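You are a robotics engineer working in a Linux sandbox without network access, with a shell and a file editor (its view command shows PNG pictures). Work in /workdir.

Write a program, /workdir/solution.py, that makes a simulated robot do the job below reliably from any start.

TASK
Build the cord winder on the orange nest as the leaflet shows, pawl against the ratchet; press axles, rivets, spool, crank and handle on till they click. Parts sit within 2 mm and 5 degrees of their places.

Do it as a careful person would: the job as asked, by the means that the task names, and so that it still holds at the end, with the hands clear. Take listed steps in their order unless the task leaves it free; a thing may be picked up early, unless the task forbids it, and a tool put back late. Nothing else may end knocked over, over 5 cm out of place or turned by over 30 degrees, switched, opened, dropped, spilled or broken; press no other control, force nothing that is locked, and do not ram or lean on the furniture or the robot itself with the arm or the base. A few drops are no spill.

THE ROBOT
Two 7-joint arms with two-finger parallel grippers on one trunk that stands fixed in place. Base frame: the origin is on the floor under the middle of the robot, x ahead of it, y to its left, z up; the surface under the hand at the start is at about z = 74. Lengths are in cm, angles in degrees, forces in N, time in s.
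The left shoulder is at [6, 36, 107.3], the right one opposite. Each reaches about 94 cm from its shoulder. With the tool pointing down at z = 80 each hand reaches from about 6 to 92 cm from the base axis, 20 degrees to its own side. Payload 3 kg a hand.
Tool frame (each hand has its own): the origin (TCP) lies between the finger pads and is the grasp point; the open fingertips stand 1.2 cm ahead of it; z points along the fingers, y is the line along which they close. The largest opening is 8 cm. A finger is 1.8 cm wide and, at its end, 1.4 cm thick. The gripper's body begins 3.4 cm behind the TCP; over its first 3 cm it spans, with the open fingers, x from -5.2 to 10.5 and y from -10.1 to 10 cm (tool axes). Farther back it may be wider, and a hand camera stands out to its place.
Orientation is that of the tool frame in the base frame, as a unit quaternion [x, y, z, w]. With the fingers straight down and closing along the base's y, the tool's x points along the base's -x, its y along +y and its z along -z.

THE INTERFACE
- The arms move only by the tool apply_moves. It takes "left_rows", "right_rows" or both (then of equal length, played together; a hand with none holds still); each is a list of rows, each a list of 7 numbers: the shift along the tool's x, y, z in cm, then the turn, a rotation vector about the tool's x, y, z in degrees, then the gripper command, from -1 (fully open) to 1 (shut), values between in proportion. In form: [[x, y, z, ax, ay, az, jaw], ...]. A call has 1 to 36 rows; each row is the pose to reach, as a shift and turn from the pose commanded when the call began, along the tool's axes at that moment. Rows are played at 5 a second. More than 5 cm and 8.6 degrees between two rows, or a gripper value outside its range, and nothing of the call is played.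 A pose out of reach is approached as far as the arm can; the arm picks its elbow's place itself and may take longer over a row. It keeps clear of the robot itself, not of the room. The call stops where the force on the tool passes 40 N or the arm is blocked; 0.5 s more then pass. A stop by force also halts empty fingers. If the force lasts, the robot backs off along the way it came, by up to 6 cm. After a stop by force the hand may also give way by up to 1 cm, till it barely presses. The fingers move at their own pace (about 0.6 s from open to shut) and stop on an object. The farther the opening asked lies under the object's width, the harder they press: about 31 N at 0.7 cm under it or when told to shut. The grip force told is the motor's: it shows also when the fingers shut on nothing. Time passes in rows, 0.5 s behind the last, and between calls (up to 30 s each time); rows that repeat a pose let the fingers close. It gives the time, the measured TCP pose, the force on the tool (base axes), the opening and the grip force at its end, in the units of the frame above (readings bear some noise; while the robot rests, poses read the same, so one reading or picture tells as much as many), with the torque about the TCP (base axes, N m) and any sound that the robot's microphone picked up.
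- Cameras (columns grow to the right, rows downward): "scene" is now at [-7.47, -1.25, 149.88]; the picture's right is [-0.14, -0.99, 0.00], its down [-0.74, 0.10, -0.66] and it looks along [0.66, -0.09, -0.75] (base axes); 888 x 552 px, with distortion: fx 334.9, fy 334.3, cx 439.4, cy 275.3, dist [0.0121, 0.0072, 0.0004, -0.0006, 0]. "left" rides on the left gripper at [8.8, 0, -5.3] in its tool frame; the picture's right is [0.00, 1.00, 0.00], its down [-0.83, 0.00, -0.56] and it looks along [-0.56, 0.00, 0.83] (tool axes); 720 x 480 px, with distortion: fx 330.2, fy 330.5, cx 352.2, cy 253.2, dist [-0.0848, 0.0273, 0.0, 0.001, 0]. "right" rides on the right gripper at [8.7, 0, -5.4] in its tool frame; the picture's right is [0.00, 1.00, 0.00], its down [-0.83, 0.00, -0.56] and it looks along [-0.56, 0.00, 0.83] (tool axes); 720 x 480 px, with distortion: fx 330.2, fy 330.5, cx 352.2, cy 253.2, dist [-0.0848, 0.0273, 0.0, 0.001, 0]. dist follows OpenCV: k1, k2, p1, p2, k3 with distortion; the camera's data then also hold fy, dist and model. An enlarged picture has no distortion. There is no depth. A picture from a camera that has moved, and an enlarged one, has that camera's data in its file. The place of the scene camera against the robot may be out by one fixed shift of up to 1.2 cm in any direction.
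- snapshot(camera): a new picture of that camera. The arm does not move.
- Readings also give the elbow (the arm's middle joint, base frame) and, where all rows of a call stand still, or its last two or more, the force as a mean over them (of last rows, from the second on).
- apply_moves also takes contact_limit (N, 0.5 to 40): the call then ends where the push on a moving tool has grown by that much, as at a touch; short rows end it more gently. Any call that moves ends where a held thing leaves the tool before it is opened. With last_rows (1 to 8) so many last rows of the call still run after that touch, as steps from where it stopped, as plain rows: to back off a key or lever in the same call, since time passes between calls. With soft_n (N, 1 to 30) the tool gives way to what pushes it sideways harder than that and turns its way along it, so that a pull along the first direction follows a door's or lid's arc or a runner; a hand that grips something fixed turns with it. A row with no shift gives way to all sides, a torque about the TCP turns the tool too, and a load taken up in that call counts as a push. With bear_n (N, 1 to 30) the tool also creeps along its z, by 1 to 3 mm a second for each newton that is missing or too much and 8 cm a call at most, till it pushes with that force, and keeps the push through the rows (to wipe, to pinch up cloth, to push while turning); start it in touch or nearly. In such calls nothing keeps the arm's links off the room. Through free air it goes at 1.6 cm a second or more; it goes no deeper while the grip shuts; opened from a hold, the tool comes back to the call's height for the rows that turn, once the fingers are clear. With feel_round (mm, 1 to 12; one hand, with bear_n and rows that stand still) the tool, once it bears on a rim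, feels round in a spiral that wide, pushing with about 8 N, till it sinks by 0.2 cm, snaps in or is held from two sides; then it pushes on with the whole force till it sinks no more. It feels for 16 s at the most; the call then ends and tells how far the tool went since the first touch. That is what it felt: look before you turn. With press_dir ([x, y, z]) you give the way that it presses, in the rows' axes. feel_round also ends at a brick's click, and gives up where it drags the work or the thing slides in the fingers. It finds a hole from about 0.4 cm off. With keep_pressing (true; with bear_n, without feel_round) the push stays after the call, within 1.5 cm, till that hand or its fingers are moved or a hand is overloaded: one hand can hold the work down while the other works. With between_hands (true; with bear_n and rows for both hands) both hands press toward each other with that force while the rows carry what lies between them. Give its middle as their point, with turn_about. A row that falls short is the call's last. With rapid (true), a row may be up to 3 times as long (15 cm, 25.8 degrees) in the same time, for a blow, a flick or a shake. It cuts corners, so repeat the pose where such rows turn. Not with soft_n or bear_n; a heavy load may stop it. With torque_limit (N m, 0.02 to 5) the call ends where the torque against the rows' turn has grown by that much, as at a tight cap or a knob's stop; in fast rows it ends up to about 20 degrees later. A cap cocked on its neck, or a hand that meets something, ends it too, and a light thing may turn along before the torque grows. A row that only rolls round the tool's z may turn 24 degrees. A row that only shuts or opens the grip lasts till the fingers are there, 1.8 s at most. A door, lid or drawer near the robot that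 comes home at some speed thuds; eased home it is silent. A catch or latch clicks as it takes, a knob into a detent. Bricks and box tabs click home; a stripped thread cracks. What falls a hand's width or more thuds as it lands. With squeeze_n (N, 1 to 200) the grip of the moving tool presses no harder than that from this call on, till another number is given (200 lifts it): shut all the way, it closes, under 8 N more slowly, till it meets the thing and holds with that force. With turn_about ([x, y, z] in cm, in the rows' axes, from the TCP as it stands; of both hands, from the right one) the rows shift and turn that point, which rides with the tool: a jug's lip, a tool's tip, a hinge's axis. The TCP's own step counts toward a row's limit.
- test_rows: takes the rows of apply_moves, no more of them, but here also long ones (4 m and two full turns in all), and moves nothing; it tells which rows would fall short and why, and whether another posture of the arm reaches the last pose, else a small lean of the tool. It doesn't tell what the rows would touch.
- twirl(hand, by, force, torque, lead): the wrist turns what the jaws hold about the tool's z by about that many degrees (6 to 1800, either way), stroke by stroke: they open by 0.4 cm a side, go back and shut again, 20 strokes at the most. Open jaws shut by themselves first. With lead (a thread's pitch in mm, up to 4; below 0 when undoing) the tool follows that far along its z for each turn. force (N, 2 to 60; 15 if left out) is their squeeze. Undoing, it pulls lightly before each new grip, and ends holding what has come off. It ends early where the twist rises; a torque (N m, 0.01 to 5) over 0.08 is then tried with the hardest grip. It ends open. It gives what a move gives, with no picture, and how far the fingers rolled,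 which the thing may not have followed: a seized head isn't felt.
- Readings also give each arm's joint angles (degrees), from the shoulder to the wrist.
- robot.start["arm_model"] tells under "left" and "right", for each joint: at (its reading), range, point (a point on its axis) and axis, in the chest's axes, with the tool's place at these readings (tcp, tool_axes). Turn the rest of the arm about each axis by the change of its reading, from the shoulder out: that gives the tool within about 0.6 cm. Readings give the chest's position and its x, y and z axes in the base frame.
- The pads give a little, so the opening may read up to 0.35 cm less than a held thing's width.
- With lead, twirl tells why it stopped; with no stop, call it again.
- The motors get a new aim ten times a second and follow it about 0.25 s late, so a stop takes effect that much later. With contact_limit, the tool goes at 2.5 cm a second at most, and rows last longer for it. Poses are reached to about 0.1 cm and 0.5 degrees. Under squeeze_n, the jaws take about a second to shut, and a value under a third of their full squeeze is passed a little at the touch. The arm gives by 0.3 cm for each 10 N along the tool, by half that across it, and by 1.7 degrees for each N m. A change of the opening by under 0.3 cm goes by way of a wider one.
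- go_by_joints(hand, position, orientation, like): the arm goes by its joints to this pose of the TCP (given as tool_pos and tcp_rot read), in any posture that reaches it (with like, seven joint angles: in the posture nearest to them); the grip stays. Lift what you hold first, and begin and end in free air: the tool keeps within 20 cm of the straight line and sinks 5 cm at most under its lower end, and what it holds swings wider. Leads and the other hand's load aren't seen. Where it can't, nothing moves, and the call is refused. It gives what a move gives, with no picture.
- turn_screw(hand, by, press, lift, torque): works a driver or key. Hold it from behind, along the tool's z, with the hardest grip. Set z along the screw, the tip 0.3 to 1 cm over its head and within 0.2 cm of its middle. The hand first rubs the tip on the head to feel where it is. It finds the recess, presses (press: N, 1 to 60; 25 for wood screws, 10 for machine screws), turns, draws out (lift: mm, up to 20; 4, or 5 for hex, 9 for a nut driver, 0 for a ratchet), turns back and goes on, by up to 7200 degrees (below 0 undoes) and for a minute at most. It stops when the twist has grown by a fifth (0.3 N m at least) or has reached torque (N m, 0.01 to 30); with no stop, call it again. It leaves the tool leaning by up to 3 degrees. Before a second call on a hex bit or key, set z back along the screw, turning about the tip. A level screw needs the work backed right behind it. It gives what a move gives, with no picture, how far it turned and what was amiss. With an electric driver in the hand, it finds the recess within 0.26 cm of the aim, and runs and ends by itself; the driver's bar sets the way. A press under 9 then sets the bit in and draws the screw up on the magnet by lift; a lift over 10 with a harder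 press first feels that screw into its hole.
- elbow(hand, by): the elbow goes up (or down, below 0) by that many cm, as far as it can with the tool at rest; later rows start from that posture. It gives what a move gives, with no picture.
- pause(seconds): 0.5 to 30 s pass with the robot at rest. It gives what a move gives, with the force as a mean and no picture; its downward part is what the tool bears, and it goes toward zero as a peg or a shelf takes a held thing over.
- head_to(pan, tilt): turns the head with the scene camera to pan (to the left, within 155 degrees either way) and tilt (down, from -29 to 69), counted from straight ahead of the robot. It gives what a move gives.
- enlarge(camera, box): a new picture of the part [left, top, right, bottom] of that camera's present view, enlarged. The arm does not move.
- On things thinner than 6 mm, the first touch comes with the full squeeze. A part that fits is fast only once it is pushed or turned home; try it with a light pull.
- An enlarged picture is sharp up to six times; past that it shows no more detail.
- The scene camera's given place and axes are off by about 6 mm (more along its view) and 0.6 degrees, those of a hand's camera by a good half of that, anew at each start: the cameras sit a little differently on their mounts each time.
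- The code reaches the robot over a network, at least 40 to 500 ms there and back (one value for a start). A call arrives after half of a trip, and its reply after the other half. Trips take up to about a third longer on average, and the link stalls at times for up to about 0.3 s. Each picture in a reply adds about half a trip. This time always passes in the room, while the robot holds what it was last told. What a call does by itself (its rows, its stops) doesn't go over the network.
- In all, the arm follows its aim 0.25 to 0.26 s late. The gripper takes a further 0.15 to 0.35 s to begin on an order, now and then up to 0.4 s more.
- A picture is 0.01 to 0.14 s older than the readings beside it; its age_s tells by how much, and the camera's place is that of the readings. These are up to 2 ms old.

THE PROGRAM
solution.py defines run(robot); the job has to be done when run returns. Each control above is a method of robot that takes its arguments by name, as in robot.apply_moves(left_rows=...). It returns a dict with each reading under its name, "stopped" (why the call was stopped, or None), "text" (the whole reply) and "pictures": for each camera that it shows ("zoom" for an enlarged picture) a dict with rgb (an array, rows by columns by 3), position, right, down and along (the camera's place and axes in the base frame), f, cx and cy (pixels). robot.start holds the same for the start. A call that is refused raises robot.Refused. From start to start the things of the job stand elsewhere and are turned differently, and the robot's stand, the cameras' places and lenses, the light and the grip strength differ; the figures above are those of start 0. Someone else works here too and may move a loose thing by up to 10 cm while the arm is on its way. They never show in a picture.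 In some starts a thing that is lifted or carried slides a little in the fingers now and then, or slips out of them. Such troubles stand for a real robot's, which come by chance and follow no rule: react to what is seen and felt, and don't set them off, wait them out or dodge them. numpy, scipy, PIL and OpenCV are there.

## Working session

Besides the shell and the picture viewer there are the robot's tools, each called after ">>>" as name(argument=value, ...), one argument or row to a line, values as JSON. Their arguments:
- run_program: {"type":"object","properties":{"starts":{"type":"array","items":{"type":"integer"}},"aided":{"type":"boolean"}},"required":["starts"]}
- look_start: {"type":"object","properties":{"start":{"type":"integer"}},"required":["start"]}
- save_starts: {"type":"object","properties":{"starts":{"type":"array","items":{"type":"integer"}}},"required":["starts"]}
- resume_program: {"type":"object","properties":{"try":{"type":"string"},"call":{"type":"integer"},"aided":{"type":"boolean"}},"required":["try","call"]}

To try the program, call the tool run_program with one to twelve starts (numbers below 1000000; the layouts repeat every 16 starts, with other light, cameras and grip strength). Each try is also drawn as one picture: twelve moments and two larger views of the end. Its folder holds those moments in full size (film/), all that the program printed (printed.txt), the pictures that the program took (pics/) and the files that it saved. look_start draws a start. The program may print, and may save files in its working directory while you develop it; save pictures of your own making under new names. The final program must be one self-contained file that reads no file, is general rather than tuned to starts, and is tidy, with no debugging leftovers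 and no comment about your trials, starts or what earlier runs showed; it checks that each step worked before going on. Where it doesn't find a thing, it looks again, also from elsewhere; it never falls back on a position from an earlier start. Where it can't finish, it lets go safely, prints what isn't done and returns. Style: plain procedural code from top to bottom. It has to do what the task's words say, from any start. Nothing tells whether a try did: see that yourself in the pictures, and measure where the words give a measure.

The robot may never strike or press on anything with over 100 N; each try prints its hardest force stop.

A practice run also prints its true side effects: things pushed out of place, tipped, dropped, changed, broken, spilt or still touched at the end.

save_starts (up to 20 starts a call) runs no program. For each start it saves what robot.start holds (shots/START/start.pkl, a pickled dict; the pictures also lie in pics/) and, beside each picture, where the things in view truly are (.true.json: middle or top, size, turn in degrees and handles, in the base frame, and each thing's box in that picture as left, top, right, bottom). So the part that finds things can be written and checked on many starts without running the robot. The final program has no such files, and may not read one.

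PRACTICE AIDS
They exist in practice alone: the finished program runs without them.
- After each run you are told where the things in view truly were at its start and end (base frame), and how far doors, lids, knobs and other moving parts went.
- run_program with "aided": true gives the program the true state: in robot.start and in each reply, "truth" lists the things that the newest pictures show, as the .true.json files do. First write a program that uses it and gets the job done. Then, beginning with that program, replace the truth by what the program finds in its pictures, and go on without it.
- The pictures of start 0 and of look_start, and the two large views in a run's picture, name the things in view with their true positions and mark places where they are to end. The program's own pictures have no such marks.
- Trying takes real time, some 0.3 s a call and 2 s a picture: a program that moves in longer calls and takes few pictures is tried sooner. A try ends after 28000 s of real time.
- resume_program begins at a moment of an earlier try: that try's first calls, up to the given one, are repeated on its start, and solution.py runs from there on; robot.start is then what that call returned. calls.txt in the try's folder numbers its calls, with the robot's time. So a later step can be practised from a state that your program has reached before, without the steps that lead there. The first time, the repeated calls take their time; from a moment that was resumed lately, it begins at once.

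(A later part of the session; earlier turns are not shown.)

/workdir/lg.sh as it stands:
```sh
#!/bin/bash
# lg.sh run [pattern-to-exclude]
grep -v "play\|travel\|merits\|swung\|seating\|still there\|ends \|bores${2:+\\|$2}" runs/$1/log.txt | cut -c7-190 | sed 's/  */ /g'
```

>>> run_program(
  starts=[38,42,43,44,49,61],
  aided=true,
)

```text
start 38: the program ran to its end; ended at 2929 s after 1746 calls; force stops 0; side effects: none; picture: runs/028_start38/film.png
truly, at the start (base frame, cm): white gear case middle [72.1, -7.9, 75.7], turned 91.0 degrees; clear gear cover middle [81.4, -20.1, 75.3], turned -82.0 degrees; blue drive gear middle [55.4, -24.6, 75.8], turned 19.0 degrees; green idler gear middle [54.4, -38.9, 74.6], turned 74.0 degrees; yellow ratchet gear middle [63.1, -13.1, 77.0], turned -23.0 degrees; long black pawl middle [51.2, 24.5, 74.7], turned -52.0 degrees; brass spacer middle [62.6, 26.2, 74.4], turned 56.0 degrees; brass spacer middle [72.0, 15.7, 75.6], turned 99.0 degrees; steel axle middle [84.4, -6.6, 75.7], turned -101.0 degrees; steel axle middle [76.9, 12.3, 75.7], turned -107.0 degrees; steel axle middle [55.2, -7.7, 75.7], turned -16.0 degrees; steel axle middle [60.5, -20.5, 74.9], turned 27.0 degrees; black push rivet middle [82.5, -3.2, 74.9], turned -104.0 degrees; black push rivet middle [56.8, 10.0, 74.9], turned 20.0 degrees; black push rivet middle [80.7, 12.0, 74.9], turned 71.0 degrees; black push rivet middle [72.7, 24.2, 74.9], turned -21.0 degrees
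truly, at the end (base frame, cm): white gear case middle [64.0, -8.4, 76.9], turned -90.0 degrees; clear gear cover middle [64.0, -8.4, 77.6], turned -90.0 degrees; blue drive gear middle [63.9, -4.0, 78.2], turned 53.0 degrees; green idler gear middle [64.0, -7.2, 77.0], turned 120.0 degrees; yellow ratchet gear middle [64.0, -10.3, 78.2], turned -91.0 degrees; long black pawl middle [64.0, -12.6, 77.0], turned -89.0 degrees; brass spacer middle [63.2, -13.0, 78.1], turned -4.0 degrees; brass spacer middle [63.9, -7.2, 78.1], turned 58.0 degrees; steel axle middle [64.0, -10.2, 77.3], turned -70.0 degrees; steel axle middle [63.2, -13.0, 77.3], turned -161.0 degrees; steel axle middle [64.0, -4.0, 77.3], turned -2.0 degrees; steel axle middle [64.0, -7.2, 77.3], turned 0.0 degrees; black push rivet middle [65.9, -15.4, 79.0], turned -104.0 degrees; black push rivet middle [65.9, -1.4, 78.9], turned -87.0 degrees; black push rivet middle [62.1, -1.4, 78.8], turned 87.0 degrees; black push rivet middle [62.1, -15.4, 78.9], turned 26.0 degrees
ALL DONE

start 42: the program ran to its end; ended at 2812 s after 1698 calls; force stops 0; side effects: none; picture: runs/028_start42/film.png
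truly, at the start (base frame, cm): white gear case middle [80.9, 12.0, 75.7], turned -90.0 degrees; clear gear cover middle [79.8, -12.4, 75.3], turned 81.0 degrees; blue drive gear middle [69.4, -33.0, 75.8], turned 54.0 degrees; green idler gear middle [69.7, 7.7, 75.3], turned -80.0 degrees; yellow ratchet gear middle [64.5, -3.6, 77.0], turned -31.0 degrees; long black pawl middle [49.0, 15.9, 74.7], turned 169.0 degrees; brass spacer middle [63.1, 4.1, 75.6], turned 136.0 degrees; brass spacer middle [74.2, 7.7, 74.4], turned 117.0 degrees; steel axle middle [53.9, 8.9, 75.7], turned -173.0 degrees; steel axle middle [75.3, 35.5, 75.7], turned 60.0 degrees; steel axle middle [51.4, -0.2, 75.7], turned -152.0 degrees; steel axle middle [63.0, 14.1, 75.7], turned -150.0 degrees; black push rivet middle [55.6, 18.7, 74.9], turned 69.0 degrees; black push rivet middle [76.3, 18.1, 74.6], turned 94.0 degrees; black push rivet middle [56.2, -2.6, 74.9], turned -2.0 degrees; black push rivet middle [76.4, 28.3, 74.9], turned -162.0 degrees
truly, at the end (base frame, cm): white gear case middle [64.1, 1.5, 76.9], turned -90.0 degrees; clear gear cover middle [64.1, 1.5, 77.6], turned -90.0 degrees; blue drive gear middle [64.0, 5.9, 78.2], turned 72.0 degrees; green idler gear middle [64.1, 2.7, 77.0], turned -133.0 degrees; yellow ratchet gear middle [64.1, -0.3, 78.2], turned -90.0 degrees; long black pawl middle [64.1, -2.7, 77.0], turned -89.0 degrees; brass spacer middle [63.3, -3.1, 78.1], turned 106.0 degrees; brass spacer middle [64.1, 2.8, 78.1], turned 87.0 degrees; steel axle middle [64.1, 2.7, 77.3], turned 169.0 degrees; steel axle middle [63.2, -3.1, 77.3], turned 59.0 degrees; steel axle middle [64.1, -0.3, 77.3], turned -152.0 degrees; steel axle middle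 [64.1, 5.9, 77.3], turned -179.0 degrees; black push rivet middle [66.0, 8.5, 78.9], turned -10.0 degrees; black push rivet middle [62.2, 8.5, 78.8], turned 124.0 degrees; black push rivet middle [65.9, -5.5, 78.9], turned -135.0 degrees; black push rivet middle [62.1, -5.5, 78.8], turned 62.0 degrees
ALL DONE

start 43: the program ran to its end; ended at 3119 s after 2042 calls; force stops 0; side effects: none; picture: runs/028_start43/film.png
truly, at the start (base frame, cm): white gear case middle [85.6, -0.4, 75.7], turned -75.0 degrees; clear gear cover middle [85.0, -18.9, 75.3], turned -101.0 degrees; blue drive gear middle [67.2, -45.2, 75.8], turned -163.0 degrees; green idler gear middle [66.4, -29.3, 75.8], turned -161.0 degrees; yellow ratchet gear middle [73.2, -33.7, 77.0], turned 36.0 degrees; long black pawl middle [84.1, 25.3, 74.7], turned 49.0 degrees; brass spacer middle [88.4, 15.3, 74.4], turned -68.0 degrees; brass spacer middle [56.4, 18.2, 74.4], turned 24.0 degrees; steel axle middle [76.3, -5.0, 74.4], turned -69.0 degrees; steel axle middle [53.5, -1.7, 75.7], turned 127.0 degrees; steel axle middle [61.8, -1.2, 74.4], turned 109.0 degrees; steel axle middle [53.9, 22.2, 75.7], turned -41.0 degrees; black push rivet middle [70.2, 25.5, 74.9], turned 128.0 degrees; black push rivet middle [61.6, -6.9, 74.9], turned 118.0 degrees; black push rivet middle [72.9, -19.9, 74.9], turned -78.0 degrees; black push rivet middle [59.2, 9.9, 74.9], turned 179.0 degrees
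truly, at the end (base frame, cm): white gear case middle [69.0, -8.5, 76.9], turned -90.0 degrees; clear gear cover middle [69.0, -8.5, 77.6], turned -90.0 degrees; blue drive gear middle [69.0, -4.0, 78.2], turned -97.0 degrees; green idler gear middle [69.0, -7.3, 77.0], turned -76.0 degrees; yellow ratchet gear middle [69.0, -10.3, 78.2], turned 88.0 degrees; long black pawl middle [69.1, -12.6, 77.0], turned -88.0 degrees; brass spacer middle [68.2, -13.0, 78.1], turned -18.0 degrees; brass spacer middle [69.0, -7.3, 78.1], turned -20.0 degrees; steel axle middle [69.1, -4.1, 77.3], turned -77.0 degrees; steel axle middle [69.0, -10.3, 77.3], turned 109.0 degrees; steel axle middle [69.0, -7.2, 77.3], turned 104.0 degrees; steel axle middle [68.2, -13.1, 77.3], turned -79.0 degrees; black push rivet middle [67.1, -15.5, 78.8], turned 41.0 degrees; black push rivet middle [71.0, -1.5, 78.9], turned -167.0 degrees; black push rivet middle [70.9, -15.5, 78.9], turned -108.0 degrees; black push rivet middle [67.2, -1.5, 78.9], turned -152.0 degrees
ALL DONE

start 44: the program ran to its end; ended at 2553 s after 1545 calls; force stops 0; side effects: none; picture: runs/028_start44/film.png
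truly, at the start (base frame, cm): white gear case middle [75.9, 13.5, 75.7], turned -83.0 degrees; clear gear cover middle [76.4, -6.5, 75.3], turned -73.0 degrees; blue drive gear middle [77.3, -25.9, 75.8], turned -39.0 degrees; green idler gear middle [58.8, -2.8, 75.8], turned 106.0 degrees; yellow ratchet gear middle [51.3, -14.2, 76.4], turned -26.0 degrees; long black pawl middle [64.1, 21.1, 75.9], turned 138.0 degrees; brass spacer middle [41.3, 30.9, 74.4], turned -119.0 degrees; brass spacer middle [54.1, 13.6, 74.4], turned 83.0 degrees; steel axle middle [76.2, 25.8, 75.7], turned -37.0 degrees; steel axle middle [67.5, -0.8, 75.7], turned -142.0 degrees; steel axle middle [49.6, 1.4, 75.7], turned -12.0 degrees; steel axle middle [64.4, 3.7, 75.7], turned -171.0 degrees; black push rivet middle [85.5, 26.2, 74.9], turned 126.0 degrees; black push rivet middle [39.7, 23.6, 74.9], turned 68.0 degrees; black push rivet middle [69.2, 8.9, 74.9], turned 36.0 degrees; black push rivet middle [41.3, 17.7, 74.9], turned -146.0 degrees
truly, at the end (base frame, cm): white gear case middle [59.0, 1.6, 76.9], turned -90.0 degrees; clear gear cover middle [59.0, 1.6, 77.6], turned -90.0 degrees; blue drive gear middle [59.0, 6.0, 78.2], turned 7.0 degrees; green idler gear middle [59.0, 2.8, 77.0], turned 117.0 degrees; yellow ratchet gear middle [59.0, -0.2, 78.2], turned -90.0 degrees; long black pawl middle [59.0, -2.6, 77.0], turned -91.0 degrees; brass spacer middle [58.2, -3.0, 78.1], turned -152.0 degrees; brass spacer middle [59.0, 2.8, 78.1], turned 65.0 degrees; steel axle middle [58.2, -3.0, 77.3], turned -72.0 degrees; steel axle middle [59.0, 2.8, 77.3], turned -145.0 degrees; steel axle middle [59.0, -0.2, 77.3], turned -13.0 degrees; steel axle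 middle [59.0, 6.0, 77.3], turned 112.0 degrees; black push rivet middle [57.1, -5.4, 78.9], turned 135.0 degrees; black push rivet middle [57.1, 8.6, 78.8], turned 86.0 degrees; black push rivet middle [60.9, 8.6, 78.8], turned -10.0 degrees; black push rivet middle [60.9, -5.4, 78.9], turned -147.0 degrees
ALL DONE

start 49: the program ran to its end; ended at 2413 s after 1686 calls; force stops 0; side effects: none; picture: runs/028_start49/film.png
truly, at the start (base frame, cm): white gear case middle [75.0, 9.9, 75.7], turned -86.0 degrees; clear gear cover middle [77.7, -8.2, 75.3], turned 90.0 degrees; blue drive gear middle [47.7, 5.0, 75.8], turned -37.0 degrees; green idler gear middle [60.8, -2.0, 75.8], turned 148.0 degrees; yellow ratchet gear middle [63.7, -20.6, 77.0], turned -158.0 degrees; long black pawl middle [61.0, 23.9, 75.9], turned -151.0 degrees; brass spacer middle [67.4, 18.6, 75.6], turned -145.0 degrees; brass spacer middle [57.0, 5.0, 75.6], turned 134.0 degrees; steel axle middle [67.3, 10.5, 75.7], turned 162.0 degrees; steel axle middle [77.5, 24.8, 75.7], turned 161.0 degrees; steel axle middle [66.4, -10.2, 75.7], turned -86.0 degrees; steel axle middle [71.2, 36.6, 75.7], turned 49.0 degrees; black push rivet middle [79.4, 30.3, 74.9], turned -12.0 degrees; black push rivet middle [62.4, -9.6, 74.9], turned 75.0 degrees; black push rivet middle [66.7, 7.1, 74.9], turned 74.0 degrees; black push rivet middle [45.4, 14.2, 74.9], turned -169.0 degrees
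truly, at the end (base frame, cm): white gear case middle [58.9, 1.5, 76.9], turned -90.0 degrees; clear gear cover middle [58.9, 1.5, 77.6], turned -90.0 degrees; blue drive gear middle [58.9, 5.9, 78.2], turned -31.0 degrees; green idler gear middle [58.9, 2.7, 77.1], turned 120.0 degrees; yellow ratchet gear middle [59.0, -0.3, 78.2], turned -91.0 degrees; long black pawl middle [59.0, -2.7, 77.0], turned -92.0 degrees; brass spacer middle [58.9, 2.7, 78.1], turned -158.0 degrees; brass spacer middle [58.1, -3.1, 78.1], turned 152.0 degrees; steel axle middle [58.9, 5.9, 77.3], turned 148.0 degrees; steel axle middle [58.9, -0.3, 77.3], turned 130.0 degrees; steel axle middle [58.9, 2.7, 77.3], turned -99.0 degrees; steel axle middle [58.2, -3.1, 77.3], turned 5.0 degrees; black push rivet middle [57.1, -5.5, 78.9], turned -12.0 degrees; black push rivet middle [60.9, -5.5, 78.9], turned 47.0 degrees; black push rivet middle [60.8, 8.5, 78.8], turned -149.0 degrees; black push rivet middle [57.0, 8.5, 78.8], turned -139.0 degrees
ALL DONE

start 61: the program ran to its end; ended at 2612 s after 1613 calls; force stops 0; side effects: none; picture: runs/028_start61/film.png
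truly, at the start (base frame, cm): white gear case middle [84.9, 15.7, 75.7], turned 78.0 degrees; clear gear cover middle [87.5, -13.9, 75.3], turned -86.0 degrees; blue drive gear middle [59.5, -1.9, 75.8], turned 1.0 degrees; green idler gear middle [67.9, -8.3, 75.8], turned 20.0 degrees; yellow ratchet gear middle [76.1, -41.6, 75.8], turned 65.0 degrees; long black pawl middle [50.8, 12.8, 74.7], turned -38.0 degrees; brass spacer middle [74.3, 23.6, 75.6], turned 164.0 degrees; brass spacer middle [73.0, 28.5, 74.6], turned 0.0 degrees; steel axle middle [60.9, 18.7, 75.7], turned 48.0 degrees; steel axle middle [76.4, -7.5, 75.7], turned 101.0 degrees; steel axle middle [80.5, -4.7, 75.7], turned 149.0 degrees; steel axle middle [67.0, 31.7, 75.7], turned -130.0 degrees; black push rivet middle [80.6, -8.1, 74.9], turned -54.0 degrees; black push rivet middle [55.5, 32.5, 74.9], turned 80.0 degrees; black push rivet middle [58.8, -16.4, 74.9], turned 123.0 degrees; black push rivet middle [70.5, 9.1, 74.9], turned 97.0 degrees
truly, at the end (base frame, cm): white gear case middle [69.0, -3.5, 76.9], turned -90.0 degrees; clear gear cover middle [68.9, -3.5, 77.6], turned -89.0 degrees; blue drive gear middle [68.8, 0.9, 78.3], turned -12.0 degrees; green idler gear middle [68.9, -2.3, 77.0], turned 134.0 degrees; yellow ratchet gear middle [69.0, -5.3, 78.2], turned 91.0 degrees; long black pawl middle [69.0, -7.6, 77.0], turned -89.0 degrees; brass spacer middle [68.9, -2.3, 78.1], turned 78.0 degrees; brass spacer middle [68.2, -8.1, 78.1], turned -78.0 degrees; steel axle middle [69.0, -5.3, 77.3], turned -9.0 degrees; steel axle middle [68.9, 0.9, 77.3], turned 174.0 degrees; steel axle middle [68.9, -2.3, 77.3], turned 132.0 degrees; steel axle middle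 [68.2, -8.1, 77.3], turned -131.0 degrees; black push rivet middle [70.9, -10.5, 78.9], turned -85.0 degrees; black push rivet middle [67.1, -10.5, 78.9], turned 82.0 degrees; black push rivet middle [67.0, 3.5, 78.9], turned -161.0 degrees; black push rivet middle [70.8, 3.5, 78.9], turned 98.0 degrees
ALL DONE
```

```bash
cd /workdir; for s in 38 42 43 44 49 61; do echo "== $s"; ./lg.sh 028_start$s "sink\|press\|RSS\|CASE\|CHECKP\|calib\|LOCATE\|IN HAND\|FOUND" | awk '{ $1="";$2=""; print}' | sed -e 's/TRUTH.*//' -e 's/cost.*lean/l/' -e 's/tip.*//' -e 's/agree /a/' -e 's/crisp /c/' -e 's/MOUNTED \([a-z]*\)/M/' -e 's/LOWER \([a-z]*\)/L/' -e 's/SITS \([a-z]*\) \[.* \([-0-9.]*\) *\]/S \2/' -e 's/ True/+/' -e 's/ False/-/' -e 's/SET DOWN.*/down/' -e 's/ right/ r/;s/ left/ l/;s/PICK/|/' | tr -s ' ' | tr -d '\n' | cut -c1-2600; echo; done
```

```text
== 38
 nest [63.95699603 -8.43488146 75.18709879] -89.98608801710255 | yellow r l 0  down | case r l 0  down | case r l 0  L 0.03- M 0.03+ S -0.07 0.3 a0.82 c0.95  | axle r l 0  L -0.04+ M -0.04+ S -0.08 3.3 a0.48 c0.67  | axle l l 7  HANDOVER axle 2.47 0.6 L -0.16+ M -0.16+ S -0.11 -3.2 a0.55 c0.72  | axle r l 15  L -0.11+ M -0.11+ S -0.09 -5.3 a0.54 c0.82  | axle l l 0  L -0.08+ M -0.08+ S -0.11 2.4 a0.45 c0.76  | blue r l 0  L 0.51- M 0.51- PUSH DOWN blue S -0.07 -1.9 a0.93 c0.80  | yellow r l 0  L 0.1- M 0.1+ S -0.06 -3.6 a0.94 c0.77  | pawl l l 0  TROUBLE Trouble('the pawl slipped out of the fingers') | pawl l l 15  down | pawl r l 15  TROUBLE Trouble('the pawl slipped out of the fingers') | pawl r l 11  HANDOVER pawl 5.18 1.3 down | pawl r l 15  L -0.08- M -0.08+ S -0.11 1.2 a0.79 c0.89  | green r l 0  L -0.06- M -0.06+ S -0.04 -0.5 a0.93 c0.68  S -0.06 0.3 a0.00 c0.88  S -0.05 8.1 a0.00 c0.87  PAWL at 0.3 | spacer l l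 0  L -0.03- M -0.03+ S -0.03 3.4 a0.59 c0.82  | spacer l l 15  L -0.02- M -0.02+ S -0.06 -6.7 a0.88 c0.85  DRAG cover 4.5 [-0.99 -0.13 -0. ] r [ 84.9 -14.1 76.8] [ 0.24 0.03 -0.97] | cover r l 15  down | cover r l 0  L 0.01- M 0.01+ S -0.06 -0.0 a0.72 c0.82  | rivet l l 0  L -0.04+ M -0.04+ S -0.06 1.6 a0.90 c0.95  | rivet r l 15  L 0.1+ M 0.1+ S 0.06 0.0 a0.91 c0.93  | rivet l l 0  L -0.01+ M -0.01+ S -0.04 -3.6 a0.91 c0.96  | rivet l l 0  L 0.02+ M 0.02+ S -0.05 -3.2 a0.93 c0.93  | crank r l 0  L -0.03+ M -0.03+ S -0.06 0.4 a0.92 c0.90 | spool r l 0  L -0.11+ M -0.11+ S -0.4 a0.88 c0.80 | handle l l 0  L -0.04+ M -0.04+ S 0.01 0.2 a0.82 c0.87

== 42
 nest [64.03499255 1.50082908 75.16114698] -90.03598526271317 | spacer l l 0  down | yellow r l 0  down | case l l 0  down | case l l 0  L -0.01- M -0.01+ S -0.05 -0.3 a0.82 c0.98  | axle l l 0  L -0.01+ M -0.01+ S -0.06 4.0 a0.47 c0.78  | axle l l 0  L -0.02+ M -0.02+ S -0.09 -5.1 a0.56 c0.73  | axle r l 0  L -0.1+ M -0.1+ S -0.06 -5.0 a0.51 c0.87  | axle l l 0  L -0.02+ M -0.02+ S -0.07 -0.5 a0.42 c0.88  | blue r l 0  L -0.07- M -0.07+ S -0.02 0.0 a0.93 c0.85  | yellow r l 0  L -0.06- M -0.06+ S -0.03 0.0 a0.94 c0.85  | pawl r l 0  L -0.04- M -0.04+ S -0.11 1.4 a0.79 c0.83  | green l l 20  down | green l l 0  L -0.05- M -0.05+ S -0.03 0.3 a0.93 c0.80  S -0.03 0.3 a0.00 c0.93  S -0.03 1.4 a0.00 c0.84  PAWL at 0.3 | spacer l l 0  L -0.02- M -0.02+ S -0.06 2.3 a0.62 c0.89  | spacer r l 0  L 0.03- M 0.03+ S -0.04 -7.4 a0.91 c0.92  | cover r l 30  L -0.02- M -0.02+ S -0.03 0.2 a0.72 c0.84  | rivet l l 0  L 0.76- L 0.86- L 0.01+ M 0.01+ S -0.02 0.7 a0.88 c0.97  | rivet l l 0  HANDOVER rivet 2.36 1.28 L -0.02+ M -0.02+ S -0.03 -1.0 a0.91 c0.96  | rivet l l 0  HANDOVER rivet inf 1.28 down | rivet l l 0  HANDOVER rivet 2.39 1.28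 L -0.01+ M -0.01+ S -0.02 -3.1 a0.88 c0.98  | rivet l l 0  L 0.0+ M 0.0+ S -0.04 -3.2 a0.93 c0.97  | crank l l 0  L -0.16- M -0.16- PUSH DOWN crank S -0.02 7.1 a0.93 c0.95 | spool r l 0  L -0.1+ M -0.1+ S -0.02 -1.0 a0.87 c0.86 | handle l l 0  L -0.06+ M -0.06+ S -0.02 -0.7 a0.83 c0.96

== 43
 nest [69.0563696 -8.47085934 75.25854069] -90.00539681598075 | case l l 15  down | case r l 0  TROUBLE Trouble('the case slipped out of the fingers') TROUBLE Trouble('a pose is out of reach') | case r l 10  L 0.03- M 0.03+ S -0.02 -0.2 a0.82 c0.97  | axle r l 9  HANDOVER axle 1.35 0.6 L -0.06+ M -0.06+ S -0.04 -0.9 a0.49 c0.83  | axle l l 6  HANDOVER axle 1.24 0.6 L -0.06+ M -0.06+ S -0.06 -1.7 a0.56 c0.81  | axle r l 0  L -0.08+ M -0.08+ S -0.07 -2.1 a0.51 c0.85  | axle l l 15  L -0.05+ M -0.05+ S -0.04 0.2 a0.47 c0.87  | blue r l 0  L -0.07- M -0.07+ S -0.02 0.3 a0.93 c0.84  | yellow r l 15  L -0.08- M -0.08+ S -0.01 -0.1 a0.94 c0.82  | pawl l l 15  down | pawl r l 15  L 1.4- M 1.4- PUSH DOWN pawl | pawl r l 7  L -0.08- M -0.08+ S -0.03 1.7 a0.81 c0.83  | green r l 0  TROUBLE Trouble('the green slipped out of the fingers') | green r l 0  L 0.24- L 0.16- M 0.16+ S 0.27 -0.7 a0.88 c0.71  PUSH DOWN green | green r l 5  L 2.8- L 0.28- L -0.07- M -0.07+ S -0.01 0.6 a0.93 c0.77  S 0.01 0.7 a0.00 c0.92  S 0.01 5.6 a0.00 c0.87  PAWL at 0.7 | spacer l l 0  L -0.03- M -0.03+ S -0.05 -6.3 a0.61 c0.89  | spacer l l 30  TROUBLE Trouble('the spacer slipped out of the fingers') TROUBLE Trouble('a pose is out of reach') | spacer r l 0  L -0.04- M -0.04+ S 0.02 -0.7 a0.84 c0.90  | cover r l 15  L 1.22- L 1.18- M 1.18- | cover r l 6  L -0.06- M -0.06+ S -0.04 0.2 a0.74 c0.90  | rivet r l 0  L -0.04+ M -0.04+ S 0.5 a0.89 c0.96  | rivet r l 0  L -0.02+ M -0.02+ S 0.01 -1.4 a0.91 c0.96  | rivet l l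 0  L -0.02+ M -0.02+ S -0.02 -2.4 a0.86 c0.97  | rivet l l 15  L 0.02+ M 0.02+ S -0.02 2.3 a0.92 c0.95  | crank r l 0  L 0.99- L 0.99- L 1.01- L 0.99- L -0.04+ M -0.04+ S -0.02 0.6 a0.93 c0.96 | spool r l 15  L -0.12+ M -0.12+ S 0.02 1.4 a0.88 c0.86 | handle l l 0  L -0.04+ M -0.04+ S -0.7 a0.82 c0.95

== 44
 nest [59.01722154 1.54173664 75.19233233] -90.03178222324956 | green l l 0  down | case l l 0  down | case r l 0  L -0.07- M -0.07+ S -0.04 0.2 a0.82 c0.97  | axle l l 0  L -0.04+ M -0.04+ S -0.05 -1.7 a0.47 c0.75  | axle l l 0  L 0.02+ M 0.02+ S -0.05 -0.4 a0.56 c0.79  | axle l l 0  L -0.03+ M -0.03+ S -0.06 -1.0 a0.50 c0.83  | axle l l 0  L -0.04+ M -0.04+ S -0.05 1.7 a0.41 c0.86  | blue r l 0  L -0.09- M -0.09+ S -0.04 0.0 a0.93 c0.86  | yellow r l 11  L -0.07- M -0.07+ S -0.05 2.4 a0.93 c0.83  | pawl l l 0  L -0.07- M -0.07+ S -0.13 0.3 a0.82 c0.87  | green l l 0  L -0.07- M -0.07+ S 0.6 a0.93 c0.78  S -0.01 0.4 a0.00 c0.92  S -0.01 6.6 a0.00 c0.89  PAWL at 0.4 | spacer l l 0  TROUBLE Trouble('the spacer slipped out of the fingers') | spacer l l 0  L -0.03- M -0.03+ S -0.04 -2.9 a0.66 c0.86  | spacer l l 0  L -0.04- M -0.04+ S -0.05 14.2 a0.80 c0.91  | cover l l 15  L 0.02- M 0.02+ S -0.03 -0.1 a0.73 c0.87  | rivet l l 0  L 0.01+ M 0.01+ S -0.04 -3.9 a0.89 c0.98  | rivet l l 0  L 0.11+ M 0.11+ S -0.01 -1.1 a0.91 c0.95  | rivet l l 0  L -0.01+ M -0.01+ S -0.03 1.5 a0.91 c0.98  | rivet l l 38  down | rivet r l 0  L -0.04+ M -0.04+ S -0.04 -3.9 a0.93 c0.97  | crank r l 0  L -0.03+ M -0.03+ S -0.05 -0.1 a0.93 c0.94 | spool r l 7  L -0.11+ M -0.11+ S 0.02 -0.7 a0.87 c0.87 | handle l l 0  L -0.03+ M -0.03+ S -0.05 4.6 a0.82 c0.95

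== 49
 nest [58.98667335 1.50156678 75.24100641] -89.95782052217862 | spacer l l 0  | green r l 0  down | spacer l l 0  down | case l l 0  down | case r l 0  L 0.04- M 0.04+ S -0.05 0.5 a0.84 c0.97  | axle l l 0  L -0.04+ M -0.04+ S -0.07 2.2 a0.46 c0.72  | axle r l 0  L -0.03+ M -0.03+ S -0.05 -0.8 a0.56 c0.78  | axle l l 0  L -0.08+ M -0.08+ S -0.04 -3.0 a0.53 c0.85  | axle l l 0  L -0.03+ M -0.03+ S -0.06 -1.7 a0.45 c0.84  | blue l l 0  L -0.07- M -0.07+ S -0.06 0.3 a0.93 c0.83  | yellow r l 0  L -0.04- M -0.04+ S -0.05 -0.2 a0.93 c0.82  | pawl l l 0  L -0.07- M -0.07+ S -0.09 0.2 a0.80 c0.88  | green l l 0  L -0.02- M -0.02+ S -0.01 -0.2 a0.94 c0.74  S -0.02 -0.3 a0.00 c0.90  S -0.02 8.1 a0.00 c0.90  PAWL at -0.3 | spacer l l 0  L -0.03- M -0.03+ S 0.5 a0.60 c0.89  | spacer r l 0  L -0.02- M -0.02+ S -0.07 8.1 a0.85 c0.89  DRAG cover 4.5 [-1. -0. 0.] r [82. -2.7 76.8] [ 0.34 0. -0.94] | cover r l 0  L -0.02- M -0.02+ S -0.03 0.2 a0.72 c0.86  | rivet l l 0  HANDOVER rivet 2.38 1.28 L 0.02+ M 0.02+ S -0.04 -0.9 a0.90 c0.96  | rivet r l 0  L 0.06+ M 0.06+ S -0.03 2.0 a0.92 c0.96  | rivet l l 0  L -0.0+ M -0.0+ S -0.04 -0.3 a0.88 c0.98  | rivet l l 0  L 0.02+ M 0.02+ S -0.03 4.0 a0.93 c0.96  | crank r l 15  down | crank l l 25  L 0.03+ M 0.03+ S -0.06 -0.0 a0.93 c0.93 | spool r l 0  L -0.03+ M -0.03+ S -0.8 a0.84 c0.86 | handle r l 15  L -0.1+ M -0.1+ S -0.03 1.6 a0.82 c0.95

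== 61
 nest [69.03322839 -3.46696312 75.23323615] -89.95059091495091 | green r l 0  down | spool l l 0  down | case l l 15  | case l l 15  down | case l l 0  L -0.05- M -0.05+ S -0.04 -0.0 a0.84 c0.97  | axle r l 0  L -0.04+ M -0.04+ S -0.04 1.7 a0.46 c0.71  | axle r l 15  L -0.01+ M -0.01+ S -0.06 -0.9 a0.53 c0.71  | axle l l 0  L -0.06+ M -0.06+ S -0.05 -3.8 a0.52 c0.79  | axle l l 0  L -0.07+ M -0.07+ S -0.05 0.6 a0.45 c0.85  | blue l l 0  L -0.07- M -0.07+ S -0.01 -0.3 a0.93 c0.83  | yellow r l 15  L -0.09- M -0.09+ S 0.4 a0.94 c0.81  | pawl r l 15  L -0.06- M -0.06+ S 2.1 a0.78 c0.88  | green r l 0  L -0.04- M -0.04+ S -0.3 a0.93 c0.76  S 0.01 1.0 a0.00 c0.90  S 0.02 3.1 a0.00 c0.79  PAWL at 1.0 | spacer l l 0  L -0.06- M -0.06+ S 0.01 2.3 a0.61 c0.87  | spacer l l 0  HANDOVER spacer inf 1.2 down | spacer r l 21  down | spacer r l 0  L -0.05- M -0.05+ S -0.02 -7.3 a0.87 c0.89  DRAG cover 4.0 [-1. -0.07 -0. ] r [ 92. -19.1 77.2] [ 0.56 0.04 -0.83] DRAG cover 2.0 [-1. 0.02 -0. ] r [ 90.4 -19.5 77.1] [ 0.5 -0.01 -0.87] | cover r l 30  L 0.0- M 0.0+ S -0.04 0.2 a0.70 c0.84  | rivet l l 0  L -0.02+ M -0.02+ S -0.01 1.8 a0.89 c0.97  | rivet r l 15  L 0.02+ M 0.02+ S -0.01 3.3 a0.91 c0.95  | rivet r l 0  L 0.0+ M 0.0+ S -0.01 -0.2 a0.90 c0.96  | rivet l l 0  L -0.03+ M -0.03+ S 0.02 3.1 a0.92 c0.94  | crank r l 0  L 0.01+ M 0.01+ S 0.01 -0.3 a0.93 c0.92 | spool r l 0  L -0.09+ M -0.09+ S 0.03 1.7 a0.88 c0.85 | handle l l 0  L -0.09+ M -0.09+ S -0.09 2.2 a0.82 c0.95
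```

```bash
cd /workdir && python3 - <<'E'
import glob,os,cv2,numpy as np
rows=[]
for s in (38,42,43,44,49,61):
    fs=sorted(glob.glob(f'runs/028_start{s}/pics/*zoom.png'),key=lambda f:int(os.path.basename(f).split('_')[0]))
    rows.append(np.vstack([cv2.resize(cv2.imread(f),(420,280)) for f in fs[-3:]]))
cv2.imwrite('pics/a.png',np.hstack(rows))
E
```

```text
(no output)
```

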